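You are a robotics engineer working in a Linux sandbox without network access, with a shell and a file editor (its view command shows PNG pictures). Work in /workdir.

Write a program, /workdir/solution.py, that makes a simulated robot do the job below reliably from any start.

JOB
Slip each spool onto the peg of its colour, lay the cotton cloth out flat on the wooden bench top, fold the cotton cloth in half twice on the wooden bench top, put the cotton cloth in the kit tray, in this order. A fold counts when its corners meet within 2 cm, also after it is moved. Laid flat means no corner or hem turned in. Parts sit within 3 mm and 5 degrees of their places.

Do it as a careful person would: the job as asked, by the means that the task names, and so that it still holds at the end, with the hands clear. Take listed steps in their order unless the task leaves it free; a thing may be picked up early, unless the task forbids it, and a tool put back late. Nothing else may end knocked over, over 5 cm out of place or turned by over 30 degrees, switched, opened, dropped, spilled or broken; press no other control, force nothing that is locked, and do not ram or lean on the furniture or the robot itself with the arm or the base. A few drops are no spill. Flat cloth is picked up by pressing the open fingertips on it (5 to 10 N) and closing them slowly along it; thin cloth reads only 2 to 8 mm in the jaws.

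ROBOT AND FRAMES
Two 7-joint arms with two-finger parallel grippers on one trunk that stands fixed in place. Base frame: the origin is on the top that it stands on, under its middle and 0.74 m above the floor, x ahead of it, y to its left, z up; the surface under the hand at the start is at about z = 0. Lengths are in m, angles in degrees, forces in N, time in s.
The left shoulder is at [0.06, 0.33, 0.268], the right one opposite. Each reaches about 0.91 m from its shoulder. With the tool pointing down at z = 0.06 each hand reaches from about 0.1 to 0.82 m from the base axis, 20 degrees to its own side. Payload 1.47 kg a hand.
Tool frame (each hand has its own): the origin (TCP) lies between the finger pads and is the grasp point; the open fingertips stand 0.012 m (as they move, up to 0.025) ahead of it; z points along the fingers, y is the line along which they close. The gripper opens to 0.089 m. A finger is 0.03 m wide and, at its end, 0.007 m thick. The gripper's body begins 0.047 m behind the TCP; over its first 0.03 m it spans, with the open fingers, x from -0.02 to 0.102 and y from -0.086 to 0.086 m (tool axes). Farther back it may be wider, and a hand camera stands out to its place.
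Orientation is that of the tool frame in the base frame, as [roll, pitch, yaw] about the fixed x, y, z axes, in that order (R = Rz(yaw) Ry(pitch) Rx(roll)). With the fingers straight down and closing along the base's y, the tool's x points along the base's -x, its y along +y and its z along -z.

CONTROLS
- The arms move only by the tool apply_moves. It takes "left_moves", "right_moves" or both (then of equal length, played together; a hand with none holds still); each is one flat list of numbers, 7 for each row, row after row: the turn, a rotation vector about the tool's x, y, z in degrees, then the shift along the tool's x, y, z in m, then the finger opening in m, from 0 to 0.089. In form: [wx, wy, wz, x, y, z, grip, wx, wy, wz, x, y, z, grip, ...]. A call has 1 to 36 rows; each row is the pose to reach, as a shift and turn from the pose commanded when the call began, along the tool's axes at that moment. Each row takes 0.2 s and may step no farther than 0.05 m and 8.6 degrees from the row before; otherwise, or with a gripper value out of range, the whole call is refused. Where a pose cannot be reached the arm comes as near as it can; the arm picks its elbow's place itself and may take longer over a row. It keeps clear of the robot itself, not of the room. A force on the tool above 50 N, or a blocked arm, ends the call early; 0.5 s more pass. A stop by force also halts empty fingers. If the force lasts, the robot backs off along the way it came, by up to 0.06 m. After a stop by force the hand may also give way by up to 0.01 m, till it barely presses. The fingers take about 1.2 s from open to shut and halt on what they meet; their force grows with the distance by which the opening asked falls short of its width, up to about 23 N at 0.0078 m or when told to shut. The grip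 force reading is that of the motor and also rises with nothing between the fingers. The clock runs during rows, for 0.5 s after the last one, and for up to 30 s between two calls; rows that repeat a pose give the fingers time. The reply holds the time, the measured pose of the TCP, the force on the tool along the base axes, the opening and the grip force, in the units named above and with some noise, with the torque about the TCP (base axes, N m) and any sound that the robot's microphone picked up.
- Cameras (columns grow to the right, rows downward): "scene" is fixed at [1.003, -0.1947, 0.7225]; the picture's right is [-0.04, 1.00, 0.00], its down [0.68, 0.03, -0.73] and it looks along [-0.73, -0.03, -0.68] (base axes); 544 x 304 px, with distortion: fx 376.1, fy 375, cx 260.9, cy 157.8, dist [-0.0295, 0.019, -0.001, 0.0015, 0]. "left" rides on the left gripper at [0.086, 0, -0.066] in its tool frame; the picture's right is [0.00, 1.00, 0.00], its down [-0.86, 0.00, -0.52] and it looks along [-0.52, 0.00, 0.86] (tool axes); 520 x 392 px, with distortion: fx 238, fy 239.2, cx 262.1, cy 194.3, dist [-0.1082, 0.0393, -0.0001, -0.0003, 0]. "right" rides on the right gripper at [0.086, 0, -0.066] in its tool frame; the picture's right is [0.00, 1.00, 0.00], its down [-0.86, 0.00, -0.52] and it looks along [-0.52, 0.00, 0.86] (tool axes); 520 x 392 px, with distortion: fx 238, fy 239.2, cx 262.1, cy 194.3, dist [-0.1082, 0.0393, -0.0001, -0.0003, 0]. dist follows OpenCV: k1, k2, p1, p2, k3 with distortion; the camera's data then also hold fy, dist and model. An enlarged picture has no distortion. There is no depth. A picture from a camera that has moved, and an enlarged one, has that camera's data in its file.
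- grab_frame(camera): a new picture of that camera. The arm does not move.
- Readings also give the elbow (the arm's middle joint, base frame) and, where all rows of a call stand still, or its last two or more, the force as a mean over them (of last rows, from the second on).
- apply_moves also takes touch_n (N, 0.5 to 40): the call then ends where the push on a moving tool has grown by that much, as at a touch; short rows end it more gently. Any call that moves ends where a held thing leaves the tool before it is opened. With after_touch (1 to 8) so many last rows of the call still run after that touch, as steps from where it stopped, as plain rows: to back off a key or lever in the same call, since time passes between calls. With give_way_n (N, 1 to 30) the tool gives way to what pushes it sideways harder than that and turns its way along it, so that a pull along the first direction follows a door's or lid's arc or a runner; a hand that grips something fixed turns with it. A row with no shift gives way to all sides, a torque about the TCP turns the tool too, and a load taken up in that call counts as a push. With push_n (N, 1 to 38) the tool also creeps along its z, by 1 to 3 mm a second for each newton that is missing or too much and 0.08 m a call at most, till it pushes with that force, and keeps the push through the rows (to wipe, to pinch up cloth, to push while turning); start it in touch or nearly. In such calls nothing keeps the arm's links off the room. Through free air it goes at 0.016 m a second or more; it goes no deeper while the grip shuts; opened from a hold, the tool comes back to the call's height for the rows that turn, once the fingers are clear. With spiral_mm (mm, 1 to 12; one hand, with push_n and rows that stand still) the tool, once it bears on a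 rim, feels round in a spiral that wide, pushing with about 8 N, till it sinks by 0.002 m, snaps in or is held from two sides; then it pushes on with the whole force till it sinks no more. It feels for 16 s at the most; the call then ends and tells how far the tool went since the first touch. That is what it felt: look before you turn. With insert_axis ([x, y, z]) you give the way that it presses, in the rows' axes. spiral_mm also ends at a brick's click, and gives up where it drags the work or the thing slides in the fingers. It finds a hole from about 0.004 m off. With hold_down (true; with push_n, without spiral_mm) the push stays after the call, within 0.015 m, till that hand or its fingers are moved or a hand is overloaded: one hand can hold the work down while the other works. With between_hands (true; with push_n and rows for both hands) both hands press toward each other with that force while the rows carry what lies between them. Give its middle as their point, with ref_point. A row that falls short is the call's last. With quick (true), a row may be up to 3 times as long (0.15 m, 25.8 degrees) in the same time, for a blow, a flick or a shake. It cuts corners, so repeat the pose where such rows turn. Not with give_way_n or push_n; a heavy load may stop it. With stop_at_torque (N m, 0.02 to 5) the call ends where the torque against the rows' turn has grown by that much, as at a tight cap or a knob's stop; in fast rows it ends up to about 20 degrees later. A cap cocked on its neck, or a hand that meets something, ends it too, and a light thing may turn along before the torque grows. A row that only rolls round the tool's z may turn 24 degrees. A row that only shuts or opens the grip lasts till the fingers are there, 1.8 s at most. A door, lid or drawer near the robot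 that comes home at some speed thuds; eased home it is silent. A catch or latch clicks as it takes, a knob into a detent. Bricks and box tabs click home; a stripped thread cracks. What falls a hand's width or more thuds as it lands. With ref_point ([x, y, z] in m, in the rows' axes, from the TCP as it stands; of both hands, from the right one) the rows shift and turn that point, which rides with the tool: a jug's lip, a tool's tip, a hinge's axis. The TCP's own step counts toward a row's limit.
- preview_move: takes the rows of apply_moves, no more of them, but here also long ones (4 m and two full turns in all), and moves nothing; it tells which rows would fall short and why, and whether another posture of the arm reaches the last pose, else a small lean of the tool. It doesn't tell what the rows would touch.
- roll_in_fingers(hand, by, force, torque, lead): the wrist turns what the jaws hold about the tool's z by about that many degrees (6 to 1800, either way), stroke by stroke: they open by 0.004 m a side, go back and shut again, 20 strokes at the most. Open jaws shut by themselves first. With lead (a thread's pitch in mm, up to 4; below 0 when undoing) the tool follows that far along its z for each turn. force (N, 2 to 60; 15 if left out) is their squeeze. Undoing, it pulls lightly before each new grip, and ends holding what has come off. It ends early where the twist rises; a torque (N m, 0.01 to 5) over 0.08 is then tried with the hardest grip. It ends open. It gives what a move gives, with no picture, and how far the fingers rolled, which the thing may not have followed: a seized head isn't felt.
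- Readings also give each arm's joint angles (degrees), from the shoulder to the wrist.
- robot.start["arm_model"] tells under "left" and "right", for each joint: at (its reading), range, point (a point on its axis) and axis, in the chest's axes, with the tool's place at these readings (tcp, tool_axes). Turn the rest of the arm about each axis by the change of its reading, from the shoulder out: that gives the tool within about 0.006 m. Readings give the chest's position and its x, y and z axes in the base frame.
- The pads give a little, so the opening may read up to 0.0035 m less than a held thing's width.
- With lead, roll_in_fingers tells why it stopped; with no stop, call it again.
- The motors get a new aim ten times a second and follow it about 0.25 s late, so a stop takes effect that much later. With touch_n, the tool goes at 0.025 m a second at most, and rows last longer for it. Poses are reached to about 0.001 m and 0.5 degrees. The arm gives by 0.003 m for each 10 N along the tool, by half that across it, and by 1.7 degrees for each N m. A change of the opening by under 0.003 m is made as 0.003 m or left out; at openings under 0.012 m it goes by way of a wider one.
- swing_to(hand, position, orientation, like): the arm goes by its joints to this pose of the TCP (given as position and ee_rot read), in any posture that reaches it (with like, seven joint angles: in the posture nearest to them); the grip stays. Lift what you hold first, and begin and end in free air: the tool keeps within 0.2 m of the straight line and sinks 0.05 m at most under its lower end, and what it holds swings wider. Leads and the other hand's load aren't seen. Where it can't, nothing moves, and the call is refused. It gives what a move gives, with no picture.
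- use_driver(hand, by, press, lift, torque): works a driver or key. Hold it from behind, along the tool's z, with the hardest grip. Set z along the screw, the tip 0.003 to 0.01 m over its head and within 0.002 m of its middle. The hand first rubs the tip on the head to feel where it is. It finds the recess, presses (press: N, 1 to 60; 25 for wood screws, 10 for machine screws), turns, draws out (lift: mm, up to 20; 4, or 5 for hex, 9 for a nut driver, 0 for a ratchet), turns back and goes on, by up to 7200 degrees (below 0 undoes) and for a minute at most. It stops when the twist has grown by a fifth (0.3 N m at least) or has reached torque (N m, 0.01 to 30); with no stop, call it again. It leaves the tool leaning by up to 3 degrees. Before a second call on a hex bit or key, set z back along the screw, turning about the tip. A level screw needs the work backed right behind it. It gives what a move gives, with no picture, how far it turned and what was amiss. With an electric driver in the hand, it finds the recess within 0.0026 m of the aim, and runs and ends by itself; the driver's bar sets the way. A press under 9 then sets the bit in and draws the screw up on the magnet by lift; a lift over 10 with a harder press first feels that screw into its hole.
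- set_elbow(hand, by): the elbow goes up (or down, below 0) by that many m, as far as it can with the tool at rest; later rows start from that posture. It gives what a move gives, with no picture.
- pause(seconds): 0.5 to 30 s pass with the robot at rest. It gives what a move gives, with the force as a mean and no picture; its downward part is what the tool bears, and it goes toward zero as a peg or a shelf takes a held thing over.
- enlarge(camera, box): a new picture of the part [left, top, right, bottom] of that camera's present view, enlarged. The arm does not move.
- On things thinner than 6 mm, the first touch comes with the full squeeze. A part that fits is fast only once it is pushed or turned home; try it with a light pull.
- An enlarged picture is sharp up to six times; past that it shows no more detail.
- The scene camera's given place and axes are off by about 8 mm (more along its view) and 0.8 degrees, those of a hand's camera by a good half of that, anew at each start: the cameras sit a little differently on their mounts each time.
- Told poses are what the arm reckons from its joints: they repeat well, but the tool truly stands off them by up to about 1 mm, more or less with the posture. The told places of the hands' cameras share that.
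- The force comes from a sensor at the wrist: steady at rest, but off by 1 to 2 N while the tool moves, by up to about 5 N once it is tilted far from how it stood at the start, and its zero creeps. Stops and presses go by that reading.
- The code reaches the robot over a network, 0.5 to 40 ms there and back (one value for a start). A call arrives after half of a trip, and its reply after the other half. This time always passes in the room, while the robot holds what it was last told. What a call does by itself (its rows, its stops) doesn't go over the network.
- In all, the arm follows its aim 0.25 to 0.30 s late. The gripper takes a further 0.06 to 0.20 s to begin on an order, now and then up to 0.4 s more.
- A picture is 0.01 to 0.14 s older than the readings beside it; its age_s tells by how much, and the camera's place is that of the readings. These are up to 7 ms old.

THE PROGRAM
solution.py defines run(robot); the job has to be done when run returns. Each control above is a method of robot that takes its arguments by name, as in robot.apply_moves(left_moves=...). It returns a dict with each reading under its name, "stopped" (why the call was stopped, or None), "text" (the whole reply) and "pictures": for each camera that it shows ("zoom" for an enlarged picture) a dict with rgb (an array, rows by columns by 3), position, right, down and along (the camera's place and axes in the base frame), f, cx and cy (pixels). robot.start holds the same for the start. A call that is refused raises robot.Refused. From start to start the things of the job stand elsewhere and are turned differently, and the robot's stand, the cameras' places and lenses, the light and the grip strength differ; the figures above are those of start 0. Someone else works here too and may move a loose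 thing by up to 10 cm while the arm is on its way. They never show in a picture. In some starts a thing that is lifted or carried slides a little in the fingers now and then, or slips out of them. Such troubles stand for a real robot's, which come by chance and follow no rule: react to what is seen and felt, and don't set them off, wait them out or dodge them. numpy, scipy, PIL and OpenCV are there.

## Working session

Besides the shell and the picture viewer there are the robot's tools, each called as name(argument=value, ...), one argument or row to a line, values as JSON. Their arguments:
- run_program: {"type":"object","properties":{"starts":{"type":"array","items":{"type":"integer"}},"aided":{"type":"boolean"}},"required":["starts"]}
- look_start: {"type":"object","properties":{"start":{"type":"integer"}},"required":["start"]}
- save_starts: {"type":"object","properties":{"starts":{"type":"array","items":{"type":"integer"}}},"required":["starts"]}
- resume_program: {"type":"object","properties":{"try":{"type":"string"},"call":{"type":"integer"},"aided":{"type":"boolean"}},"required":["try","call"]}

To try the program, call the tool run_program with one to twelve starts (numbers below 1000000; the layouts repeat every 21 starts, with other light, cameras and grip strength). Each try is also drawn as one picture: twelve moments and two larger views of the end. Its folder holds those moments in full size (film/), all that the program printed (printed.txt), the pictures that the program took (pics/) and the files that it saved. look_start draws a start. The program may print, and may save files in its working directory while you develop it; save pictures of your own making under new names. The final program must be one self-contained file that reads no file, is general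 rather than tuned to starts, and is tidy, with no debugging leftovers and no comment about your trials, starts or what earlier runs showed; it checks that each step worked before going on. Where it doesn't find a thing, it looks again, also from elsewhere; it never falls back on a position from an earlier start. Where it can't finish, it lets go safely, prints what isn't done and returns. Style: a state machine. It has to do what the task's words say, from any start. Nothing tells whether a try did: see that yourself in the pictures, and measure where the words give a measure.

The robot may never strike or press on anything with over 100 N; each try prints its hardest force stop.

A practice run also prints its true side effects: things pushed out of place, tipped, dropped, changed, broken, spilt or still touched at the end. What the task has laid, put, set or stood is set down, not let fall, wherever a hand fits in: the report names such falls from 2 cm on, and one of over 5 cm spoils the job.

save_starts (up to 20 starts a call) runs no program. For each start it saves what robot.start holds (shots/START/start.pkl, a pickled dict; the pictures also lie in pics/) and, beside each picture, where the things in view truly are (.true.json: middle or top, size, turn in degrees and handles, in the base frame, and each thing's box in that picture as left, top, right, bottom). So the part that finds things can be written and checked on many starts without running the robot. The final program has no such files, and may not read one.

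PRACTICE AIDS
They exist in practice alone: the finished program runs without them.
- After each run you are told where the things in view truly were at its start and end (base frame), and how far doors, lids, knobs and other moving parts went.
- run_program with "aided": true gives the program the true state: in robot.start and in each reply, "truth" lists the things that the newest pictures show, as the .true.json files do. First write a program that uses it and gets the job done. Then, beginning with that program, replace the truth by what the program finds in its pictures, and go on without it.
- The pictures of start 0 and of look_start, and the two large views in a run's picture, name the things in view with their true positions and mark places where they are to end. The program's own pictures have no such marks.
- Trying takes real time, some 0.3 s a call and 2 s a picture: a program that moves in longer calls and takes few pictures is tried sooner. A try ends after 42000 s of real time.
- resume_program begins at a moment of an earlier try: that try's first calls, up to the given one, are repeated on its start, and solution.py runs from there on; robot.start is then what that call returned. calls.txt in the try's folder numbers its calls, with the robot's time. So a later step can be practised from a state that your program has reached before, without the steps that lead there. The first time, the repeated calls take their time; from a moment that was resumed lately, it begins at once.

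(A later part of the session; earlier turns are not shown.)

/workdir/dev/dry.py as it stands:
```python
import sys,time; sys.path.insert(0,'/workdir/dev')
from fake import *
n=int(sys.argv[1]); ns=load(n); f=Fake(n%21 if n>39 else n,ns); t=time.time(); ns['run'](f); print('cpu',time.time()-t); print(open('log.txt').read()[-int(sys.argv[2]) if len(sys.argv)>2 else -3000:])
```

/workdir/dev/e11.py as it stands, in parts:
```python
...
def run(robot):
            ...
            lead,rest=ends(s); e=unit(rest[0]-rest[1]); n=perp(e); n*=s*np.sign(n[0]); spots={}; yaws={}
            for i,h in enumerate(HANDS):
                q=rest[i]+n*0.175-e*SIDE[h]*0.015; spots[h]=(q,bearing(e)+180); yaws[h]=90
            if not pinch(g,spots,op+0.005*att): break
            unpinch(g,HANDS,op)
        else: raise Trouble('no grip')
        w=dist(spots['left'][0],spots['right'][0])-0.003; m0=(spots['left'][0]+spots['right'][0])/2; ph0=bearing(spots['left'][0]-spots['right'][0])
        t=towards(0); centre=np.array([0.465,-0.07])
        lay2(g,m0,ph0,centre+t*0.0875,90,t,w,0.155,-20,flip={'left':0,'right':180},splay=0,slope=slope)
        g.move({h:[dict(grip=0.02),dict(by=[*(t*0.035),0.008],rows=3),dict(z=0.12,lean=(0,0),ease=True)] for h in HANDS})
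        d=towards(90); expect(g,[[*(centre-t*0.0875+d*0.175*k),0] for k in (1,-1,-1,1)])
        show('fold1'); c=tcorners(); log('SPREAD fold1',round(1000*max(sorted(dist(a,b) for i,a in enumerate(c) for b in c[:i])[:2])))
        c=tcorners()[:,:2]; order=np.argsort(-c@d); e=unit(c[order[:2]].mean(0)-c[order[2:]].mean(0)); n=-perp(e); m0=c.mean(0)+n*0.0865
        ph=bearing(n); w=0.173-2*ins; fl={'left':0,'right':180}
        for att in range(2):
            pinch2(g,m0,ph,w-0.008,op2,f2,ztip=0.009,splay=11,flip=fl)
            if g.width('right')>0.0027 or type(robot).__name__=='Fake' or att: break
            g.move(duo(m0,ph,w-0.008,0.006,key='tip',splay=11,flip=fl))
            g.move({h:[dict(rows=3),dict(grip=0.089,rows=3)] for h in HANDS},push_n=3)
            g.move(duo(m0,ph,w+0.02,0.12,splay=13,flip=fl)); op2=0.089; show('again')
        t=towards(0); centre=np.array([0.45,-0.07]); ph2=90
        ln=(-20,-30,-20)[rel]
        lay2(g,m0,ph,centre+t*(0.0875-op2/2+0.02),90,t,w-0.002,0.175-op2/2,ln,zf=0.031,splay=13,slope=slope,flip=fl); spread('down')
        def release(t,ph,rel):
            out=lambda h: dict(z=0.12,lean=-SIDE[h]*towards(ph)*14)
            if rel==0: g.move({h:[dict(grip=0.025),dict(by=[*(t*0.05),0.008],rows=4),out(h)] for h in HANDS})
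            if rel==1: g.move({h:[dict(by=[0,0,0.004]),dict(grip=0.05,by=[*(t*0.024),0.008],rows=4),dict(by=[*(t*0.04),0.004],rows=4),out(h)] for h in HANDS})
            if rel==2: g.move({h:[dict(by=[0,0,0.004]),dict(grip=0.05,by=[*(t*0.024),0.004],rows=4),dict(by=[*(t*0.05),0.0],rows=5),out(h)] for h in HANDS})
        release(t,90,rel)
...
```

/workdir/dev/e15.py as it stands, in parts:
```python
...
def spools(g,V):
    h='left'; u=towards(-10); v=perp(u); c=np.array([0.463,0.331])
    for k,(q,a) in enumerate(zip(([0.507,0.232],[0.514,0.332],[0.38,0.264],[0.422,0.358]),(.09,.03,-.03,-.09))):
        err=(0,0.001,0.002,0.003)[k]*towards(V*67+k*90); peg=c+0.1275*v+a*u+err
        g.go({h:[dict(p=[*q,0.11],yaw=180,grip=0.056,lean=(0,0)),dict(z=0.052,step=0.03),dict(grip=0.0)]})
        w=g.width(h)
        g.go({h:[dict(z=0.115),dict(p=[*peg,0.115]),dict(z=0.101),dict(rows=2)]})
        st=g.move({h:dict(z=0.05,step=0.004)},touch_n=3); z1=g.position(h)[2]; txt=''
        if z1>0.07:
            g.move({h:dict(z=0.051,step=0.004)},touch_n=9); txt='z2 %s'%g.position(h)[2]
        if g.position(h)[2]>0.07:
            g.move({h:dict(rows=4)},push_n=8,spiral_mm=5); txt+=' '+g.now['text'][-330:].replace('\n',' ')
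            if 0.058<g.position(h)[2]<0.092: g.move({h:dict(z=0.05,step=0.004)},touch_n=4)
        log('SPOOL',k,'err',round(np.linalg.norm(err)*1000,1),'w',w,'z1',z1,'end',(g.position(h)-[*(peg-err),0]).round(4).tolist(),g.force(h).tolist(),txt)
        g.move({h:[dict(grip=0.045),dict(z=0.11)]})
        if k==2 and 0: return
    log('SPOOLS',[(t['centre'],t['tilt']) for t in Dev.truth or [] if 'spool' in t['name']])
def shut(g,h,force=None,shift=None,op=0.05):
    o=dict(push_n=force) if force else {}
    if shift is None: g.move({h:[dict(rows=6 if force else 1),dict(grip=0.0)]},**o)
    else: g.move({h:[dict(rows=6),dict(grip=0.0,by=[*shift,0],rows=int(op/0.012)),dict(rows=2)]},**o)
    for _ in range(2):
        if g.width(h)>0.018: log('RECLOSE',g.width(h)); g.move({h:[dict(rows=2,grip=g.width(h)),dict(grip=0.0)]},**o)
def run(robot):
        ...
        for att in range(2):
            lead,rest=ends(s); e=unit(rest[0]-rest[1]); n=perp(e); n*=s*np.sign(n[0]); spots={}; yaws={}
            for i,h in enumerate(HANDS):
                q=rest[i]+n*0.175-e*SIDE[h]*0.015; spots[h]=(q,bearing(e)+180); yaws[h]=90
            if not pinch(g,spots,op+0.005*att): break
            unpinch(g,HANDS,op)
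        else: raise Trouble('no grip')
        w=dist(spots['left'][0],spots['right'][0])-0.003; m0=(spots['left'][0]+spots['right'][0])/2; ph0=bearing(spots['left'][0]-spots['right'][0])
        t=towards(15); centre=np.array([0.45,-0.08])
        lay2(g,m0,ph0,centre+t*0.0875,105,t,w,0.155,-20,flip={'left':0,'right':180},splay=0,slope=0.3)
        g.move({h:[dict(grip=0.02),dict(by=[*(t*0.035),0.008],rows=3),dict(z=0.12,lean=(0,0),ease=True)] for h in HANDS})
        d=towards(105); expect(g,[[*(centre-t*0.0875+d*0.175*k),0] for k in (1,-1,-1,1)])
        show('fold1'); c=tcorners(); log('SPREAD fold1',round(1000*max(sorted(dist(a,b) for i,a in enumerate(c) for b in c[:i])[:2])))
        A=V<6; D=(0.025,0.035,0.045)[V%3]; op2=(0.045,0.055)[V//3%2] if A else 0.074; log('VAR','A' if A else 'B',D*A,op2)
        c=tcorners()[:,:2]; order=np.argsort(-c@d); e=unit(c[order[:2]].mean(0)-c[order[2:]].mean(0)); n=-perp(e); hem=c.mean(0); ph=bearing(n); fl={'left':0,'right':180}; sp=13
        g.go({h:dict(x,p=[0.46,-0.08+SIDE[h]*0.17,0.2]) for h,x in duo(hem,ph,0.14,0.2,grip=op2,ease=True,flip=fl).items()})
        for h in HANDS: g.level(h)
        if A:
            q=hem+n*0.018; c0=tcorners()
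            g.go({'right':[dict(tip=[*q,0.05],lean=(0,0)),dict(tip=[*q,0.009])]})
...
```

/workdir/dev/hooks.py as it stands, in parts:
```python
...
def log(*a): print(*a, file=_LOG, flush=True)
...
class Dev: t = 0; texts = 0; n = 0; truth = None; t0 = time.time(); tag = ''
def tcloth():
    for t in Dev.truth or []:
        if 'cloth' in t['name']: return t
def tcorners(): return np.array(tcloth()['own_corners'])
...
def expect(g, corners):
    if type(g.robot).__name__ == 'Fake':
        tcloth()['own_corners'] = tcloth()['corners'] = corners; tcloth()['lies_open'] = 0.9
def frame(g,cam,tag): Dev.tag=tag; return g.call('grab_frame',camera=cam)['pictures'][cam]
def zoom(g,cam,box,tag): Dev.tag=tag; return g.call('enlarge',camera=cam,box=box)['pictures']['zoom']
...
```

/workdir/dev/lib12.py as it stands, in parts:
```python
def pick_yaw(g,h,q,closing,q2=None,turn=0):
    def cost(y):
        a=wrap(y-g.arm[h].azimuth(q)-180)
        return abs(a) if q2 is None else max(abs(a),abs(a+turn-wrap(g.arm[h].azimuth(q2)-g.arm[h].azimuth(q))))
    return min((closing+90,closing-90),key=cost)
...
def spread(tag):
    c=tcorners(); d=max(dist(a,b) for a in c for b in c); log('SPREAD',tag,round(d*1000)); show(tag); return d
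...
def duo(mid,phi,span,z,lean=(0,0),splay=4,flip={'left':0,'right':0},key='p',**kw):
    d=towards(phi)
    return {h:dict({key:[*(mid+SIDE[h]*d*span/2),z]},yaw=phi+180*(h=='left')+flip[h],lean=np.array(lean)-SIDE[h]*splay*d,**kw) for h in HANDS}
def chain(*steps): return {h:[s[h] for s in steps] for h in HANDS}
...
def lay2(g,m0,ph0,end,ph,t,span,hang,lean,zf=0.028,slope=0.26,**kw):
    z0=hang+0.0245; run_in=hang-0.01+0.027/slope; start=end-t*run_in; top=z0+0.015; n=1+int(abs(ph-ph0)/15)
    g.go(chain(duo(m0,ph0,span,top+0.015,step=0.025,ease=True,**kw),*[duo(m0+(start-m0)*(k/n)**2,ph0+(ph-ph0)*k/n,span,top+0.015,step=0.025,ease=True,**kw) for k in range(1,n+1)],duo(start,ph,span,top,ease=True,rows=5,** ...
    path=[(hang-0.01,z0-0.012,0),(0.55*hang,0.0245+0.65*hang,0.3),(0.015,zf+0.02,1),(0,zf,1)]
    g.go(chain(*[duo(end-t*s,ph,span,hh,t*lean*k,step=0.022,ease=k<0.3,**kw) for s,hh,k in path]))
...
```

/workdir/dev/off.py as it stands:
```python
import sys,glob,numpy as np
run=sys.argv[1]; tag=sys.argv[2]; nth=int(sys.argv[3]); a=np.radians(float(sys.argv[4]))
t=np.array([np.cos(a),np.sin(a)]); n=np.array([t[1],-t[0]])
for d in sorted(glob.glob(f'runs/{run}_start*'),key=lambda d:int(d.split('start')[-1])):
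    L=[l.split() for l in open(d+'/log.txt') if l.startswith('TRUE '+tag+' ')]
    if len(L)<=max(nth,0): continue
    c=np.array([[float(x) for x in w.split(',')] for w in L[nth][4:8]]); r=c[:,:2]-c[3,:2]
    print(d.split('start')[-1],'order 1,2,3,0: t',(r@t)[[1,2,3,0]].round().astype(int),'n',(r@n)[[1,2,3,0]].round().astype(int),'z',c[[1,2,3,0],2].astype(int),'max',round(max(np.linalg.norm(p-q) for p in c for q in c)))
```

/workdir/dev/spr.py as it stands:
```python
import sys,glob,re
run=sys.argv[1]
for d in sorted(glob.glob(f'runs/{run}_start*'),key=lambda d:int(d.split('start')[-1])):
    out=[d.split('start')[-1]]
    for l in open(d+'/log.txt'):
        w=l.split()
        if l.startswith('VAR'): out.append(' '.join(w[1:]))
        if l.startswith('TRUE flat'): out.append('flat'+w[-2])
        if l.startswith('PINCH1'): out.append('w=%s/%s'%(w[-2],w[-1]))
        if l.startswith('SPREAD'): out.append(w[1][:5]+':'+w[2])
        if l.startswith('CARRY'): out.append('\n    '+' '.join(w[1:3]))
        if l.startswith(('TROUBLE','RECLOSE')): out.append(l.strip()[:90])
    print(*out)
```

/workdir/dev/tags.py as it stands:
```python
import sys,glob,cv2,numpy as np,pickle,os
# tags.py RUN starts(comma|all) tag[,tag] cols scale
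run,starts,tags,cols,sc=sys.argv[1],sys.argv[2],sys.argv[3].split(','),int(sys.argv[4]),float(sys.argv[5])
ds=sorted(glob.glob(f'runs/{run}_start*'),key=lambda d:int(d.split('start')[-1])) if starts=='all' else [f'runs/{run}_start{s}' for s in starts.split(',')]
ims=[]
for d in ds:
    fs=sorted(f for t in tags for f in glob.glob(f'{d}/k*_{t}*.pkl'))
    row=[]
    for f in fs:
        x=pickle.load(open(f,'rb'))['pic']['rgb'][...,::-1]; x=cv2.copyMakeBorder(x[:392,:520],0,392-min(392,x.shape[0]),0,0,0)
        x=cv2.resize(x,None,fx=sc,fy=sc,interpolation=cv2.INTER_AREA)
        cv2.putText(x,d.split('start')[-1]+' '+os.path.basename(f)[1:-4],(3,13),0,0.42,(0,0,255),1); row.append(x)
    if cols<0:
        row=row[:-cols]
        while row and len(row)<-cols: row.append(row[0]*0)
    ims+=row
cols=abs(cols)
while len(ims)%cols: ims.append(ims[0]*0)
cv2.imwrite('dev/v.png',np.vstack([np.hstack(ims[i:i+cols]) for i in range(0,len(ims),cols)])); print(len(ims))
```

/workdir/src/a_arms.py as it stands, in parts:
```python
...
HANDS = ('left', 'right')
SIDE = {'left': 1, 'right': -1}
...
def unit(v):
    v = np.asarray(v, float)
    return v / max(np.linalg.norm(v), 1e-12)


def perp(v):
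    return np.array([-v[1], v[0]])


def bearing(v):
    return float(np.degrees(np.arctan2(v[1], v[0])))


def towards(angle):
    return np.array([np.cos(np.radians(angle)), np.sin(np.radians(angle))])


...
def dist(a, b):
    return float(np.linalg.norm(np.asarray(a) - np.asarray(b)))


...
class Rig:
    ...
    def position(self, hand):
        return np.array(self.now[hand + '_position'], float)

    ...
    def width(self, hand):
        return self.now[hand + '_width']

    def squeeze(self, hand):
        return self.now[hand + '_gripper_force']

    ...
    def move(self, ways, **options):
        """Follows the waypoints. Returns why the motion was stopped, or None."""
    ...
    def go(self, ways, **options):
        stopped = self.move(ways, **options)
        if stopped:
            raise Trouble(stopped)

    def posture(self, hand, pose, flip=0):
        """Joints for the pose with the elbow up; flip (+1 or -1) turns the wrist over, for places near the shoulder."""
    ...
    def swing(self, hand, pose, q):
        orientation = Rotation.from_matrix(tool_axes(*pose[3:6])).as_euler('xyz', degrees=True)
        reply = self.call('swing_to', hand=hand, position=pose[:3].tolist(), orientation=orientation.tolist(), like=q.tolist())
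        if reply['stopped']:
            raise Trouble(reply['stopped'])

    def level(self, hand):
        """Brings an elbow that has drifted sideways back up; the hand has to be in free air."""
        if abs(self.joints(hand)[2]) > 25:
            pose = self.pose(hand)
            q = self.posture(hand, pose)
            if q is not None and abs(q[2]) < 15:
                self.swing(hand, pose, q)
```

```bash
cd /workdir; python3 - <<'E'
s=open('dev/e15.py').read()
s=s.replace("err=(0,0.001,0.002,0.003)[k]*towards(V*67+k*90)","err=np.array([0,-0.0005])")
s=s.replace("t=towards(15); centre=np.array([0.45,-0.08])","t=towards(0); centre=np.array([0.45,-0.07])").replace("centre+t*0.0875,105,t","centre+t*0.0875,90,t").replace("d=towards(105)","d=towards(90)")
a=s.index("        A=V<6")
tail='''        sp=(7,16)[V%2]; seq=V//2%2; f2=(6,12,22)[V//4]; op2=0.066; ins=0.022; log('VAR',sp,('sim','seq')[seq],f2)
        c=tcorners()[:,:2]; order=np.argsort(-c@d); e=unit(c[order[:2]].mean(0)-c[order[2:]].mean(0)); n=-perp(e); hem=c.mean(0)-e*0.003; ph=bearing(n); fl={'left':0,'right':0}
        g.go({h:dict(p=[0.46,-0.08+SIDE[h]*0.17,0.2],lean=(0,0),grip=op2,ease=True) for h in HANDS})
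        for h in HANDS: g.level(h)
        P=np.array([0.42,-0.20,0.22,ph-8,0,0,op2]); g.swing('right',P,g.posture('right',P))
        qc=hem+n*(0.175-ins); qh=hem+n*ins; m0=(qc+qh)/2; w=dist(qc,qh); c0=tcorners()
        g.go(chain(duo(m0,ph,w+0.03,0.10,splay=sp+3,flip=fl),duo(m0,ph,w,0.024,key='tip',splay=sp,flip=fl)))
        for hs in (['left'],['right']) if seq else (HANDS,):
            g.go({h:x for h,x in duo(m0,ph,w,0.007,key='tip',splay=sp,flip=fl).items() if h in hs}); F=8 if hs==['left'] else f2
            g.move({h:[dict(rows=6),dict(grip=0.0)] for h in hs},push_n=F)
            for _ in range(2):
                if max(g.width(h) for h in hs)>0.018: log('RECLOSE'); g.move({h:[dict(rows=2,grip=g.width(h)*(g.width(h)>0.018)),dict(grip=0.0)] for h in hs},push_n=F)
            g.move({h:dict(by=[0,0,0.003+F*0.0003],grip=0.0,rows=2) for h in hs})
            dd=(tcorners()-c0)[:,:2]; log('SKIM',(dd@e*1000).round().tolist(),(dd@n*1000).round().tolist(),tcloth()['top_z'])
        for h in HANDS: log('PINCH1',0,0,'w',g.width(h),g.squeeze(h))
        t=towards(90); centre=np.array([0.42,-0.03])
        lay2(g,m0,ph,centre+t*(0.0875-op2/2+0.02),0,t,w-0.001,0.175-op2/2,-20,zf=0.031,splay=sp,slope=slope,flip=fl); spread('down2')
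        expect(g,[[*(centre-towards(0)*0.0875-t*0.0875),0]]*4); h='left'
        g.move({h:[dict(grip=0.025),dict(by=[*(t*0.04),0.008],rows=4),dict(z=0.12,lean=-SIDE[h]*towards(0)*12)] for h in HANDS})
        g.go({'left':dict(by=[0,0.1,0.08],lean=(0,0),ease=True)}); g.go({'right':dict(p=[0.40,-0.2,0.25],lean=(0,0))})
        g.go({h:dict(p=[0.42,centre[1]+0.05,0.30],yaw=180,lean=(12,0),ease=True,grip=0.06)}); zoom(g,h,[110,10,410,236],'fold2'); spread('fold2')
        C=tcorners()[:,:2].mean(0); mid=np.array(tcloth()['centre'][:2]) if type(robot).__name__!='Fake' else centre
        dg=unit(mid-C); C=C+dg*0.243; n=towards(bearing(dg)-45); t=perp(n)
        op3=(0.055,0.07)[V%2]; f3=(7,14)[V//2%2]; in2=(0.017,0.026,0.035)[V%3]; zc=0.075; log('CARRY','%s_%s'%(op3,f3),in2,C.round(3).tolist())
        q=C-t*in2-n*(op3/2+0.013); y=pick_yaw(g,h,q,bearing(n))
        g.go({h:[dict(p=[*q,0.10],yaw=y,grip=op3,lean=(0,0),ease=True),dict(tip=[*q,0.035],lean=(0,0))]}); frame(g,h,'pinch3'); g.go({h:dict(tip=[*q,0.014])})
        shut(g,h,f3); g.move({h:dict(by=[0,0,0.015],grip=0.0,rows=2)}); log('PINCH1',0,0,'w',g.width(h),g.squeeze(h)); spread('lifted')
        here=g.position(h)[:2]; goal=np.array([0.458,0.30])+towards(52)*0.095; turn=lambda a:y+a-bearing(dg)
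        g.go({h:[dict(p=[*(here+dg*0.01),zc],step=0.02),dict(p=[*(here+towards(75)*0.05),zc],yaw=turn(65),step=0.025),dict(p=[0.43,0.20,zc],yaw=turn(85),step=0.025),dict(p=[*(goal-towards(50)*0.11),zc],yaw=turn(55),step=0.025)]}); spread('mid')
        g.go({h:[dict(p=[*(goal-towards(40)*0.04),0.065],yaw=turn(38),step=0.02),dict(tip=[*goal,0.012],step=0.015)]}); spread('down3')
        g.move({h:[dict(grip=0.03,rows=2),dict(by=[0,0,0.03],rows=2),dict(z=0.14,lean=(0,0))]})
        g.go({h:dict(p=[0.42,0.29,0.36],yaw=180,lean=(10,0),ease=True,grip=0.06)}); zoom(g,h,[110,10,410,236],'fold3'); spread('carried')
    except Trouble as e:
        import traceback; log('TROUBLE',e,traceback.format_exc().split('\\n')[1])
    log('real',time.time()-Dev.t0)
'''
open('dev/e16.py','w').write(s[:a]+tail)
E
cat src/a_arms.py dev/hooks.py dev/lib12.py dev/e16.py > solution.py; for s in 20 41 62 83 251; do python3 dev/dry.py $s 100000 2>&1| grep -E "TROUBLE|WHY|Error|CARRY|VAR"|tr '\n' ' '; echo; done; python3 dev/dry.py 62 100000 | sed -n '/^VAR/,/^CARRY/p' | cut -c1-130
```

```text
VAR 7 sim 6 CARRY 0.055_7 0.017 [0.504, 0.054] 
VAR 16 sim 6 CARRY 0.07_7 0.026 [0.504, 0.054] 
VAR 7 seq 6 CARRY 0.055_14 0.035 [0.504, 0.054] 
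VAR 16 seq 6 CARRY 0.07_14 0.017 [0.504, 0.054] 
VAR 16 seq 22 CARRY 0.07_14 0.035 [0.504, 0.054] 
VAR 7 seq 6
  [65] t=159.7 l p=[0.46, 0.09, 0.2] o=[-90, 0, 0] F=[0.0, 0.0, 0.0] w=0.066 gf=0 j=[20, 1, 11, 120, 0, 58, 121]  
  [65] t=159.7 r p=[0.46, -0.25, 0.2] o=[-90, 0, 0] F=[0.0, 0.0, 0.0] w=0.066 gf=0 j=[26, -10, -14, 132, -3, 58, -76]  
  [66] t=163.2 r p=[0.42, -0.2, 0.22] o=[-8, 0, 0] F=[0.0, 0.0, 0.0] w=0.066 gf=0 j=[20, -16, 0, 135, 0, 61, -152]  
  [67] t=166.5 l p=[0.5179, -0.073, 0.0447] o=[-180, -7, 0] F=[0.0, 0.0, 0.0] w=0.066 gf=0 j=[24, 45, 22, 84, -13, 58, 47]  
  [67] t=166.5 r p=[0.3821, -0.073, 0.0447] o=[0, 7, 0] F=[0.0, 0.0, 0.0] w=0.066 gf=0 j=[25, 7, 14, 145, -16, 23, -127]  
  [68] t=167.2 l p=[0.5179, -0.073, 0.0277] o=[-180, -7, 0] F=[0.0, 0.0, 0.0] w=0.066 gf=0 j=[24, 47, 21, 85, -13, 57, 47]  
  [69] t=169.1 l p=[0.5179, -0.073, 0.0277] o=[-180, -7, 0] F=[0.0, 0.0, 0.0] w=0.002 gf=22 j=[24, 47, 21, 85, -13, 57, 47] push_n
  [70] t=170.0 l p=[0.5179, -0.073, 0.0331] o=[-180, -7, 0] F=[0.0, 0.0, 0.0] w=0.002 gf=22 j=[24, 47, 21, 84, -13, 57, 47]  
SKIM [0.0, 0.0, 0.0, 0.0] [0.0, 0.0, 0.0, 0.0] 0.084
  [71] t=170.7 r p=[0.3821, -0.073, 0.0277] o=[0, 7, 0] F=[0.0, 0.0, 0.0] w=0.066 gf=0 j=[25, 11, 13, 145, -20, 20, -124]  
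  [72] t=172.6 r p=[0.3821, -0.073, 0.0277] o=[0, 7, 0] F=[0.0, 0.0, 0.0] w=0.002 gf=22 j=[25, 11, 13, 145, -20, 20, -124] push_n=
  [73] t=173.5 r p=[0.3821, -0.073, 0.0325] o=[0, 7, 0] F=[0.0, 0.0, 0.0] w=0.002 gf=22 j=[25, 10, 13, 145, -19, 21, -125]  
SKIM [0.0, 0.0, 0.0, 0.0] [0.0, 0.0, 0.0, 0.0] 0.084
PINCH1 0 0 w 0.002 22
PINCH1 0 0 w 0.002 22
  [74] t=177.4 l p=[0.485, -0.1913, 0.1815] o=[180, -6, -2] F=[0.0, 0.0, 0.0] w=0.002 gf=22 j=[38, 51, 23, 51, -13, 82, 55]  
  [74] t=177.4 r p=[0.355, -0.1913, 0.1815] o=[0, 5, -1] F=[0.0, 0.0, 0.0] w=0.002 gf=22 j=[21, -29, 6, 153, 0, 52, -154]  
TRUE hanging call 74 363,105,0 363,-245,0 363,-245,0 363,105,0 0.9 0.084
  [75] t=180.9 l p=[0.485, 0.0445, 0.031] o=[180, -7, -20] F=[0.0, 0.0, 0.0] w=0.002 gf=22 j=[-4, 29, 33, 122, 11, 31, 15]  
  [75] t=180.9 r p=[0.355, 0.0445, 0.031] o=[0, 7, -20] F=[0.0, 0.0, 0.0] w=0.002 gf=22 j=[36, 31, 24, 112, -33, 59, -99]  
SPREAD down2 350
TRUE down2 call 75 363,105,0 363,-245,0 363,-245,0 363,105,0 0.9 0.084
  [76] t=183.0 l p=[0.485, 0.0845, 0.12] o=[180, -12, 0] F=[0.0, 0.0, 0.0] w=0.025 gf=0 j=[3, 21, 27, 109, -4, 62, 32]  
  [76] t=183.0 r p=[0.355, 0.0845, 0.12] o=[0, 12, 0] F=[0.0, 0.0, 0.0] w=0.025 gf=0 j=[29, 13, 30, 123, -26, 42, -104]  
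  [77] t=184.1 l p=[0.485, 0.1845, 0.2] o=[180, 0, 0] F=[0.0, 0.0, 0.0] w=0.025 gf=0 j=[-6, -2, 25, 124, 1, 58, 18]  
  [78] t=186.0 r p=[0.4, -0.2, 0.25] o=[0, 0, 0] F=[0.0, 0.0, 0.0] w=0.025 gf=0 j=[9, -22, 10, 134, 4, 67, -163]  
  [79] t=187.5 l p=[0.42, 0.02, 0.3] o=[180, 12, 0] F=[0.0, 0.0, 0.0] w=0.06 gf=0 j=[3, -10, 38, 116, -2, 63, 42]  
SPREAD fold2 0
TRUE fold2 call 80 332,-118,0 332,-118,0 332,-118,0 332,-118,0 0.9 0.084
CARRY 0.055_14 0.035 [0.504, 0.054]
```

run_program(
  starts=[20,41,62,83,104,125,146,167,188,209,230,251],
  aided=true,
)

```text
start 20: the program ran to its end; ended at 177 s after 66 calls; force stops 0; side effects: none; picture: runs/022_start20/film.png
truly, at the start (base frame, m): twine spool middle [0.507, 0.232, 0.027], turned 170.0 degrees; twine spool middle [0.514, 0.332, 0.027], turned 170.0 degrees; twine spool middle [0.38, 0.264, 0.027], turned 170.0 degrees; twine spool middle [0.422, 0.358, 0.027], turned 170.0 degrees; cotton cloth middle [0.284, -0.3, 0.026], its own corners [[0.187, -0.368, 0.001], [0.284, -0.344, 0.02], [0.389, -0.386, 0.002], [0.233, -0.181, 0.001]], 28% lying open; wooden bench top top [0.218, 0.18, 0.0], turned 90.0 degrees; kit tray top [0.458, 0.3, 0.006], turned -10.0 degrees; kit tray middle [0.463, 0.331, 0.025], turned -10.0 degrees
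truly, at the end (base frame, m): twine spool middle [0.574, 0.44, 0.027], turned 169.0 degrees; twine spool middle [0.515, 0.451, 0.027], turned 169.0 degrees; twine spool middle [0.456, 0.461, 0.027], turned 169.0 degrees; twine spool middle [0.397, 0.472, 0.027], turned 169.0 degrees; cotton cloth middle [0.465, 0.308, 0.012], its own corners [[0.34, 0.271, 0.007], [0.368, 0.269, 0.017], [0.394, 0.215, 0.008], [0.381, 0.218, 0.007]], 28% lying open; wooden bench top top [0.218, 0.18, 0.0], turned 90.0 degrees; kit tray top [0.458, 0.3, 0.006], turned -10.0 degrees; kit tray middle [0.464, 0.331, 0.025], turned -10.0 degrees

start 41: the program ran to its end; ended at 179 s after 66 calls; force stops 0; side effects: none; picture: runs/022_start41/film.png
truly, at the start (base frame, m): twine spool middle [0.507, 0.232, 0.027], turned 170.0 degrees; twine spool middle [0.514, 0.332, 0.027], turned 170.0 degrees; twine spool middle [0.38, 0.264, 0.027], turned 170.0 degrees; twine spool middle [0.422, 0.358, 0.027], turned 170.0 degrees; cotton cloth middle [0.284, -0.3, 0.026], its own corners [[0.187, -0.368, 0.001], [0.284, -0.344, 0.02], [0.389, -0.386, 0.002], [0.233, -0.181, 0.001]], 28% lying open; wooden bench top top [0.218, 0.18, 0.0], turned 90.0 degrees; kit tray top [0.458, 0.3, 0.006], turned -10.0 degrees; kit tray middle [0.463, 0.331, 0.025], turned -10.0 degrees
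truly, at the end (base frame, m): twine spool middle [0.576, 0.44, 0.027], turned 170.0 degrees; twine spool middle [0.516, 0.451, 0.027], turned 169.0 degrees; twine spool middle [0.458, 0.462, 0.027], turned 170.0 degrees; twine spool middle [0.399, 0.472, 0.027], turned 170.0 degrees; cotton cloth middle [0.474, 0.284, 0.013], its own corners [[0.362, 0.236, 0.007], [0.376, 0.242, 0.013], [0.451, 0.183, 0.034], [0.445, 0.156, 0.029]], 30% lying open; wooden bench top top [0.218, 0.18, 0.0], turned 90.0 degrees; kit tray top [0.459, 0.3, 0.006], turned -10.0 degrees; kit tray middle [0.464, 0.331, 0.025], turned -10.0 degrees

start 62: the program ran to its end; ended at 232 s after 79 calls; force stops 0; side effects: none; picture: runs/022_start62/film.png
truly, at the start (base frame, m): twine spool middle [0.507, 0.232, 0.027], turned 170.0 degrees; twine spool middle [0.514, 0.332, 0.027], turned 170.0 degrees; twine spool middle [0.38, 0.264, 0.027], turned 170.0 degrees; twine spool middle [0.422, 0.358, 0.027], turned 170.0 degrees; cotton cloth middle [0.284, -0.3, 0.026], its own corners [[0.187, -0.368, 0.001], [0.284, -0.344, 0.02], [0.389, -0.386, 0.002], [0.233, -0.181, 0.001]], 28% lying open; wooden bench top top [0.218, 0.18, 0.0], turned 90.0 degrees; kit tray top [0.458, 0.3, 0.006], turned -10.0 degrees; kit tray middle [0.463, 0.331, 0.025], turned -10.0 degrees
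truly, at the end (base frame, m): twine spool middle [0.575, 0.439, 0.027], turned 170.0 degrees; twine spool middle [0.516, 0.451, 0.027], turned 169.0 degrees; twine spool middle [0.457, 0.461, 0.027], turned 169.0 degrees; twine spool middle [0.397, 0.471, 0.027], turned 169.0 degrees; cotton cloth middle [0.459, 0.315, 0.009], its own corners [[0.368, 0.224, 0.007], [0.393, 0.26, 0.018], [0.372, 0.237, 0.011], [0.368, 0.213, 0.007]], 28% lying open; wooden bench top top [0.218, 0.18, 0.0], turned 90.0 degrees; kit tray top [0.459, 0.3, 0.006], turned -10.0 degrees; kit tray middle [0.464, 0.331, 0.025], turned -10.0 degrees

start 83: the program ran to its end; ended at 182 s after 67 calls; force stops 0; side effects: none; picture: runs/022_start83/film.png
truly, at the start (base frame, m): twine spool middle [0.507, 0.232, 0.027], turned 170.0 degrees; twine spool middle [0.514, 0.332, 0.027], turned 170.0 degrees; twine spool middle [0.38, 0.264, 0.027], turned 170.0 degrees; twine spool middle [0.422, 0.358, 0.027], turned 170.0 degrees; cotton cloth middle [0.284, -0.3, 0.026], its own corners [[0.187, -0.368, 0.001], [0.284, -0.344, 0.02], [0.389, -0.386, 0.002], [0.233, -0.181, 0.001]], 28% lying open; wooden bench top top [0.218, 0.18, 0.0], turned 90.0 degrees; kit tray top [0.458, 0.3, 0.006], turned -10.0 degrees; kit tray middle [0.463, 0.331, 0.025], turned -10.0 degrees
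truly, at the end (base frame, m): twine spool middle [0.575, 0.44, 0.027], turned 166.0 degrees; twine spool middle [0.515, 0.451, 0.027], turned 170.0 degrees; twine spool middle [0.457, 0.462, 0.027], turned 169.0 degrees; twine spool middle [0.413, 0.398, 0.027], turned -155.0 degrees; cotton cloth middle [0.479, 0.312, 0.019], its own corners [[0.407, 0.218, 0.007], [0.413, 0.25, 0.016], [0.419, 0.204, 0.009], [0.422, 0.212, 0.008]], 21% lying open; wooden bench top top [0.218, 0.18, 0.0], turned 90.0 degrees; kit tray top [0.458, 0.3, 0.006], turned -10.0 degrees; kit tray middle [0.464, 0.331, 0.025], turned -10.0 degrees

start 104: the program ran to its end; ended at 182 s after 67 calls; force stops 0; side effects: none; picture: runs/022_start104/film.png
truly, at the start (base frame, m): twine spool middle [0.507, 0.232, 0.027], turned 170.0 degrees; twine spool middle [0.514, 0.332, 0.027], turned 170.0 degrees; twine spool middle [0.38, 0.264, 0.027], turned 170.0 degrees; twine spool middle [0.422, 0.358, 0.027], turned 170.0 degrees; cotton cloth middle [0.284, -0.3, 0.026], its own corners [[0.187, -0.368, 0.001], [0.284, -0.344, 0.02], [0.389, -0.386, 0.002], [0.233, -0.181, 0.001]], 28% lying open; wooden bench top top [0.218, 0.18, 0.0], turned 90.0 degrees; kit tray top [0.458, 0.3, 0.006], turned -10.0 degrees; kit tray middle [0.463, 0.331, 0.025], turned -10.0 degrees
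truly, at the end (base frame, m): twine spool middle [0.575, 0.441, 0.027], turned 170.0 degrees; twine spool middle [0.516, 0.451, 0.027], turned 170.0 degrees; twine spool middle [0.457, 0.461, 0.027], turned 170.0 degrees; twine spool middle [0.398, 0.472, 0.027], turned 169.0 degrees; cotton cloth middle [0.454, -0.044, 0.008], its own corners [[0.352, -0.099, 0.001], [0.329, -0.085, 0.008], [0.397, -0.124, 0.001], [0.511, -0.083, 0.001]], 33% lying open; wooden bench top top [0.218, 0.18, 0.0], turned 90.0 degrees; kit tray top [0.459, 0.3, 0.006], turned -10.0 degrees; kit tray middle [0.464, 0.331, 0.025], turned -10.0 degrees

start 125: the program ran to its end; ended at 182 s after 66 calls; force stops 0; side effects: none; picture: runs/022_start125/film.png
truly, at the start (base frame, m): twine spool middle [0.507, 0.232, 0.027], turned 170.0 degrees; twine spool middle [0.514, 0.332, 0.027], turned 170.0 degrees; twine spool middle [0.38, 0.264, 0.027], turned 170.0 degrees; twine spool middle [0.422, 0.358, 0.027], turned 170.0 degrees; cotton cloth middle [0.284, -0.3, 0.026], its own corners [[0.187, -0.368, 0.001], [0.284, -0.344, 0.02], [0.389, -0.386, 0.002], [0.233, -0.181, 0.001]], 28% lying open; wooden bench top top [0.218, 0.18, 0.0], turned 90.0 degrees; kit tray top [0.458, 0.3, 0.006], turned -10.0 degrees; kit tray middle [0.463, 0.331, 0.025], turned -10.0 degrees
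truly, at the end (base frame, m): twine spool middle [0.574, 0.44, 0.027], turned 170.0 degrees; twine spool middle [0.515, 0.451, 0.027], turned 170.0 degrees; twine spool middle [0.456, 0.461, 0.027], turned 170.0 degrees; twine spool middle [0.397, 0.472, 0.027], turned 170.0 degrees; cotton cloth middle [0.475, 0.319, 0.014], its own corners [[0.367, 0.255, 0.007], [0.37, 0.3, 0.013], [0.413, 0.237, 0.038], [0.418, 0.207, 0.007]], 27% lying open; wooden bench top top [0.218, 0.18, 0.0], turned 90.0 degrees; kit tray top [0.458, 0.3, 0.006], turned -10.0 degrees; kit tray middle [0.463, 0.331, 0.025], turned -10.0 degrees

start 146: the program ran to its end; ended at 185 s after 65 calls; force stops 0; side effects: none; picture: runs/022_start146/film.png
truly, at the start (base frame, m): twine spool middle [0.507, 0.232, 0.027], turned 170.0 degrees; twine spool middle [0.514, 0.332, 0.027], turned 170.0 degrees; twine spool middle [0.38, 0.264, 0.027], turned 170.0 degrees; twine spool middle [0.422, 0.358, 0.027], turned 170.0 degrees; cotton cloth middle [0.284, -0.3, 0.026], its own corners [[0.187, -0.368, 0.001], [0.284, -0.344, 0.02], [0.389, -0.386, 0.002], [0.233, -0.181, 0.001]], 28% lying open; wooden bench top top [0.218, 0.18, 0.0], turned 90.0 degrees; kit tray top [0.458, 0.3, 0.006], turned -10.0 degrees; kit tray middle [0.463, 0.331, 0.025], turned -10.0 degrees
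truly, at the end (base frame, m): twine spool middle [0.575, 0.44, 0.027], turned 170.0 degrees; twine spool middle [0.514, 0.451, 0.027], turned 170.0 degrees; twine spool middle [0.455, 0.461, 0.027], turned 170.0 degrees; twine spool middle [0.397, 0.472, 0.027], turned 169.0 degrees; cotton cloth middle [0.454, -0.044, 0.008], its own corners [[0.345, -0.092, 0.001], [0.323, -0.061, 0.009], [0.445, -0.184, 0.001], [0.43, -0.056, 0.001]], 32% lying open; wooden bench top top [0.218, 0.18, 0.0], turned 90.0 degrees; kit tray top [0.458, 0.3, 0.006], turned -10.0 degrees; kit tray middle [0.463, 0.331, 0.025], turned -10.0 degrees

start 167: the program ran to its end; ended at 195 s after 69 calls; force stops 0; side effects: none; picture: runs/022_start167/film.png
truly, at the start (base frame, m): twine spool middle [0.507, 0.232, 0.027], turned 170.0 degrees; twine spool middle [0.514, 0.332, 0.027], turned 170.0 degrees; twine spool middle [0.38, 0.264, 0.027], turned 170.0 degrees; twine spool middle [0.422, 0.358, 0.027], turned 170.0 degrees; cotton cloth middle [0.284, -0.3, 0.026], its own corners [[0.187, -0.368, 0.001], [0.284, -0.344, 0.02], [0.389, -0.386, 0.002], [0.233, -0.181, 0.001]], 28% lying open; wooden bench top top [0.218, 0.18, 0.0], turned 90.0 degrees; kit tray top [0.458, 0.3, 0.006], turned -10.0 degrees; kit tray middle [0.463, 0.331, 0.025], turned -10.0 degrees
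truly, at the end (base frame, m): twine spool middle [0.575, 0.441, 0.027], turned 168.0 degrees; twine spool middle [0.516, 0.452, 0.027], turned 170.0 degrees; twine spool middle [0.457, 0.461, 0.027], turned 169.0 degrees; twine spool middle [0.398, 0.473, 0.027], turned 169.0 degrees; cotton cloth middle [0.475, 0.309, 0.012], its own corners [[0.384, 0.283, 0.008], [0.394, 0.223, 0.016], [0.399, 0.199, 0.007], [0.394, 0.234, 0.007]], 27% lying open; wooden bench top top [0.218, 0.18, 0.0], turned 90.0 degrees; kit tray top [0.459, 0.3, 0.006], turned -10.0 degrees; kit tray middle [0.464, 0.331, 0.025], turned -10.0 degrees

start 188: the program ran to its end; ended at 175 s after 52 calls; force stops 0; side effects: kit cloth is still touched; picture: runs/022_start188/film.png
truly, at the start (base frame, m): twine spool middle [0.507, 0.232, 0.027], turned 170.0 degrees; twine spool middle [0.514, 0.332, 0.027], turned 170.0 degrees; twine spool middle [0.38, 0.264, 0.027], turned 170.0 degrees; twine spool middle [0.422, 0.358, 0.027], turned 170.0 degrees; cotton cloth middle [0.284, -0.3, 0.026], its own corners [[0.187, -0.368, 0.001], [0.284, -0.344, 0.02], [0.389, -0.386, 0.002], [0.233, -0.181, 0.001]], 28% lying open; wooden bench top top [0.218, 0.18, 0.0], turned 90.0 degrees; kit tray top [0.458, 0.3, 0.006], turned -10.0 degrees; kit tray middle [0.463, 0.331, 0.025], turned -10.0 degrees
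truly, at the end (base frame, m): twine spool middle [0.575, 0.44, 0.027], turned 167.0 degrees; twine spool middle [0.517, 0.451, 0.027], turned 168.0 degrees; twine spool middle [0.457, 0.461, 0.027], turned 168.0 degrees; twine spool middle [0.398, 0.471, 0.027], turned 170.0 degrees; cotton cloth middle [0.454, -0.077, 0.003], its own corners [[0.378, 0.078, 0.002], [0.374, -0.221, 0.011], [0.368, -0.229, 0.004], [0.378, 0.079, 0.001]], 42% lying open; wooden bench top top [0.218, 0.18, 0.0], turned 90.0 degrees; kit tray top [0.459, 0.3, 0.006], turned -10.0 degrees; kit tray middle [0.464, 0.331, 0.025], turned -10.0 degrees

start 209: the program ran to its end; ended at 169 s after 52 calls; force stops 0; side effects: kit cloth is still touched; picture: runs/022_start209/film.png
truly, at the start (base frame, m): twine spool middle [0.507, 0.232, 0.027], turned 170.0 degrees; twine spool middle [0.514, 0.332, 0.027], turned 170.0 degrees; twine spool middle [0.38, 0.264, 0.027], turned 170.0 degrees; twine spool middle [0.422, 0.358, 0.027], turned 170.0 degrees; cotton cloth middle [0.284, -0.3, 0.026], its own corners [[0.187, -0.368, 0.001], [0.284, -0.344, 0.02], [0.389, -0.386, 0.002], [0.233, -0.181, 0.001]], 28% lying open; wooden bench top top [0.218, 0.18, 0.0], turned 90.0 degrees; kit tray top [0.458, 0.3, 0.006], turned -10.0 degrees; kit tray middle [0.463, 0.331, 0.025], turned -10.0 degrees
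truly, at the end (base frame, m): twine spool middle [0.575, 0.439, 0.027], turned 169.0 degrees; twine spool middle [0.515, 0.45, 0.027], turned 169.0 degrees; twine spool middle [0.457, 0.461, 0.027], turned 170.0 degrees; twine spool middle [0.397, 0.471, 0.027], turned 169.0 degrees; cotton cloth middle [0.453, -0.076, 0.005], its own corners [[0.37, 0.07, 0.001], [0.366, -0.199, 0.011], [0.365, -0.224, 0.003], [0.372, 0.072, 0.001]], 42% lying open; wooden bench top top [0.218, 0.18, 0.0], turned 90.0 degrees; kit tray top [0.458, 0.299, 0.006], turned -10.0 degrees; kit tray middle [0.464, 0.33, 0.025], turned -10.0 degrees

start 230: the program ran to its end; ended at 217 s after 73 calls; force stops 0; side effects: none; picture: runs/022_start230/film.png
truly, at the start (base frame, m): twine spool middle [0.507, 0.232, 0.027], turned 170.0 degrees; twine spool middle [0.514, 0.332, 0.027], turned 170.0 degrees; twine spool middle [0.38, 0.264, 0.027], turned 170.0 degrees; twine spool middle [0.422, 0.358, 0.027], turned 170.0 degrees; cotton cloth middle [0.284, -0.3, 0.026], its own corners [[0.187, -0.368, 0.001], [0.284, -0.344, 0.02], [0.389, -0.386, 0.002], [0.233, -0.181, 0.001]], 28% lying open; wooden bench top top [0.218, 0.18, 0.0], turned 90.0 degrees; kit tray top [0.458, 0.3, 0.006], turned -10.0 degrees; kit tray middle [0.463, 0.331, 0.025], turned -10.0 degrees
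truly, at the end (base frame, m): twine spool middle [0.578, 0.441, 0.027], turned 168.0 degrees; twine spool middle [0.52, 0.453, 0.027], turned 166.0 degrees; twine spool middle [0.461, 0.464, 0.027], turned 166.0 degrees; twine spool middle [0.401, 0.394, 0.023], turned 180.0 degrees; cotton cloth middle [0.463, 0.293, 0.01], its own corners [[0.371, 0.203, 0.007], [0.398, 0.239, 0.018], [0.38, 0.215, 0.009], [0.371, 0.194, 0.014]], 28% lying open; wooden bench top top [0.218, 0.18, 0.0], turned 90.0 degrees; kit tray top [0.46, 0.303, 0.006], turned -11.0 degrees; kit tray middle [0.466, 0.334, 0.025], turned -11.0 degrees

start 251: the program ran to its end; ended at 166 s after 55 calls; force stops 0; side effects: kit cloth is still touched; picture: runs/022_start251/film.png
truly, at the start (base frame, m): twine spool middle [0.507, 0.232, 0.027], turned 170.0 degrees; twine spool middle [0.514, 0.332, 0.027], turned 170.0 degrees; twine spool middle [0.38, 0.264, 0.027], turned 170.0 degrees; twine spool middle [0.422, 0.358, 0.027], turned 170.0 degrees; cotton cloth middle [0.284, -0.3, 0.026], its own corners [[0.187, -0.368, 0.001], [0.284, -0.344, 0.02], [0.389, -0.386, 0.002], [0.233, -0.181, 0.001]], 28% lying open; kit tray top [0.458, 0.3, 0.006], turned -10.0 degrees; kit tray middle [0.463, 0.331, 0.025], turned -10.0 degrees
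truly, at the end (base frame, m): twine spool middle [0.575, 0.44, 0.027], turned 170.0 degrees; twine spool middle [0.515, 0.451, 0.027], turned 170.0 degrees; twine spool middle [0.456, 0.461, 0.027], turned 170.0 degrees; twine spool middle [0.397, 0.472, 0.027], turned 170.0 degrees; cotton cloth middle [0.461, -0.087, 0.011], its own corners [[0.38, 0.056, 0.001], [0.382, -0.219, 0.011], [0.385, -0.239, 0.002], [0.379, 0.049, 0.001]], 41% lying open; wooden bench top top [0.218, 0.18, 0.0], turned 90.0 degrees; kit tray top [0.458, 0.3, 0.006], turned -10.0 degrees; kit tray middle [0.463, 0.331, 0.025], turned -10.0 degrees
```

```bash
cd /workdir; python3 dev/spr.py 022 | cut -c1-200; for s in 20 41 62 83 104 125 146 167 188 209 230 251; do echo $s $(grep -hE "^(TENT|SKIM)" runs/022_start$s/log.txt | sed 's/\.0,/,/g; s/\.0\]/]/g' | tr '\n' ' '); done; python3 dev/off.py 022 down2 0 90; grep -h STOP runs/022_start{188,209,251}/log.txt | grep -v touch_n | cut -c1-220
```

```text
20 flat0.99 fold1:15 7 sim 6 w=0.0032/27.9 w=0.0136/24.9 down2:83 fold2:82 
    0.055_7 0.017 w=0.0032/9.9 lifte:80 mid:81 down3:77 carri:78
41 flat0.99 fold1:16 16 sim 6 w=0.0041/27.9 w=0.014/24.6 down2:118 fold2:118 
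    0.07_7 0.026 w=0.0019/28.0 lifte:119 mid:122 down3:117 carri:117
62 flat1.0 fold1:14 7 seq 6 w=0.0036/27.7 w=0.0032/28.3 down2:46 fold2:43 
    0.055_14 0.035 w=0.002/27.8 lifte:43 mid:66 down3:54 carri:54
83 TROUBLE spools stopped in row 8 (left hand): the held thing left the tool; the commanded p flat0.98 fold1:16 16 seq 6 w=0.006/11.4 w=0.0044/17.4 down2:30 fold2:36 
    0.07_14 0.017 w=0.0032/26.7 lifte:43 mid:43 down3:47 carri:47
104 flat0.98 fold1:16 7 sim 12 w=0.0028/28.1 w=0.0136/25.2 down2:187 fold2:187 
    0.055_7 0.026 w=0.0/21.8 lifte:182 mid:182 down3:182 carri:182
125 flat0.99 fold1:16 16 sim 12 w=0.0061/16.9 w=0.0136/24.3 down2:109 fold2:104 
    0.07_7 0.035 w=0.0048/27.8 lifte:100 mid:108 down3:105 carri:105
146 flat0.98 fold1:15 7 seq 12 w=0.0027/4.5 w=0.0115/25.8 down2:159 fold2:166 
    0.055_14 0.017 w=0.0/19.8 lifte:173 TROUBLE stopped in row 3 (left hand): the held thing left the tool; the commanded pose is 
167 flat0.98 fold1:14 16 seq 12 w=0.0055/3.2 w=0.0029/8.2 down2:72 fold2:72 
    0.07_14 0.026 w=0.006/16.0 lifte:64 mid:82 down3:86 carri:85
188 flat1.0 fold1:13 7 sim 22 RECLOSE RECLOSE w=0.0911/3.7 w=0.0887/3.3 TROUBLE stopped in row 3 (left hand): the held thing left the tool; the commanded pose is 
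209 flat0.99 fold1:15 16 sim 22 RECLOSE RECLOSE w=0.0872/4.5 w=0.0803/4.4 TROUBLE stopped in row 3 (right hand): the held thing left the tool; the commanded pose is
230 TROUBLE spools stopped in row 7 (left hand): the held thing left the tool; the commanded p flat0.99 fold1:17 7 seq 22 w=0.0064/14.0 w=0.0035/28.0 down2:45 fold2:43 
    0.055_14 0.026 w=0.0019/9.2 lifte:46 mid:48 down3:53 carri:53
251 flat0.97 fold1:12 16 seq 22 RECLOSE RECLOSE w=0.0043/9.0 w=0.0789/3.3 TROUBLE stopped in row 3 (right hand): the held thing left the tool; the commanded pose is
20 SKIM [-28, 27, 27, -21] [21, 7, 7, 22] 0.032
41 SKIM [-26, 26, 26, -23] [19, 6, 6, 18] 0.028
62 SKIM [-11, 14, 12, -4] [42, 26, 28, 39] 0.022 SKIM [-27, 51, 41, -21] [24, 5, 2, 20] 0.034
83 SKIM [-10, 5, 5, -8] [34, 32, 34, 31] 0.021 SKIM [-38, 33, 25, -34] [1, 6, 9, 2] 0.023
104 SKIM [-29, 30, 30, -26] [11, -5, -7, 13] 0.027
125 SKIM [-27, 31, 31, -27] [11, -1, -1, 10] 0.028
146 SKIM [-7, 1, -2, -5] [40, 34, 35, 37] 0.021 SKIM [-29, 25, 23, -23] [18, 17, 15, 22] 0.023
167 SKIM [-9, -0, -0, -8] [28, 30, 30, 26] 0.02 SKIM [-40, 28, 22, -35] [-3, 7, 11, -1] 0.028
188 SKIM [-26, 33, 36, -19] [12, -4, -7, 13] 0.033
209 SKIM [-33, 35, 36, -29] [1, -7, -8, 4] 0.034
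230 SKIM [-5, 11, 10, -3] [41, 28, 29, 38] 0.019 SKIM [-21, 56, 44, -22] [23, 1, 1, 19] 0.032
251 SKIM [-8, 1, -0, -7] [29, 30, 30, 28] 0.019 SKIM [-38, 29, 16, -41] [-1, 10, 17, -0] 0.032
20 order 1,2,3,0: t [37 -2  0 28] n [-56  14   0 -63] z [9 1 1 1] max 83
41 order 1,2,3,0: t [-34 -59   0 -33] n [-103  -30    0 -113] z [ 8 34  1  1] max 118
62 order 1,2,3,0: t [40 14  0  9] n [-19 -22   0   7] z [14  4  2  1] max 46
83 order 1,2,3,0: t [  9 -17   0  12] n [ 1  0  0 -8] z [14  1  1  1] max 30
104 order 1,2,3,0: t [-21 -40   0 -31] n [-186 -112    0 -160] z [8 1 1 1] max 187
125 order 1,2,3,0: t [25 -8  0 40] n [-50  39   0 -59] z [8 5 1 1] max 109
146 order 1,2,3,0: t [ -33 -126    0  -38] n [-107   21    0  -84] z [20  1  1  1] max 159
167 order 1,2,3,0: t [-14  -5   0  54] n [-2  0  0 19] z [11  1  1  3] max 72
230 order 1,2,3,0: t [40 19  0 12] n [-13 -15   0   0] z [16  2  1  1] max 45
  [52] t=175.5 l p=[0.5193, -0.0778, 0.0333] o=[-180, -7, 0] F=[0.5, -0.2, 0.3] w=0.0211 gf=0.1 j=[34, 46, 8, 83, -2, 57, 42]  STOP row 3 (left hand): the held thing left the tool; the commanded pose is now the 
  [52] t=175.5 r p=[0.394, -0.08, 0.0397] o=[0, 7, 0] F=[-0.1, -0.2, 1.5] w=0.0127 gf=15.3 j=[25, 9, 12, 145, -16, 22, -130]  STOP row 3 (left hand): the held thing left the tool; the commanded pose is now the 
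  [52] t=169.3 l p=[0.5145, -0.0785, 0.041] o=[-179, -16, 0] F=[-0.1, -0.1, 0.2] w=0.0036 gf=27.9 j=[32, 51, 10, 73, 2, 70, 39]  STOP row 3 (right hand): the held thing left the tool; the commanded pose is now the
  [52] t=169.3 r p=[0.3996, -0.08, 0.0486] o=[1, 16, 0] F=[0.1, 0.6, -0.3] w=0.004 gf=2.9 j=[16, 7, 19, 147, -41, 17, -107]  STOP row 3 (right hand): the held thing left the tool; the commanded pose is now the
  [55] t=166.3 l p=[0.5255, -0.0764, 0.0786] o=[-179, -16, 0] F=[0.2, 0.1, -1.0] w=0.0043 gf=7.8 j=[32, 49, 8, 68, 4, 75, 38]  STOP row 3 (right hand): the held thing left the tool; the commanded pose is now the
  [55] t=166.3 r p=[0.3987, -0.0777, 0.0504] o=[0, 16, 0] F=[0.8, -0.2, -0.2] w=0.0251 gf=0.9 j=[17, 7, 19, 147, -40, 18, -107]  STOP row 3 (right hand): the held thing left the tool; the commanded pose is now the
```

```bash
cd /workdir; python3 dev/tags.py 022 all fold2,fold3 6 0.42
```

```text
18
```

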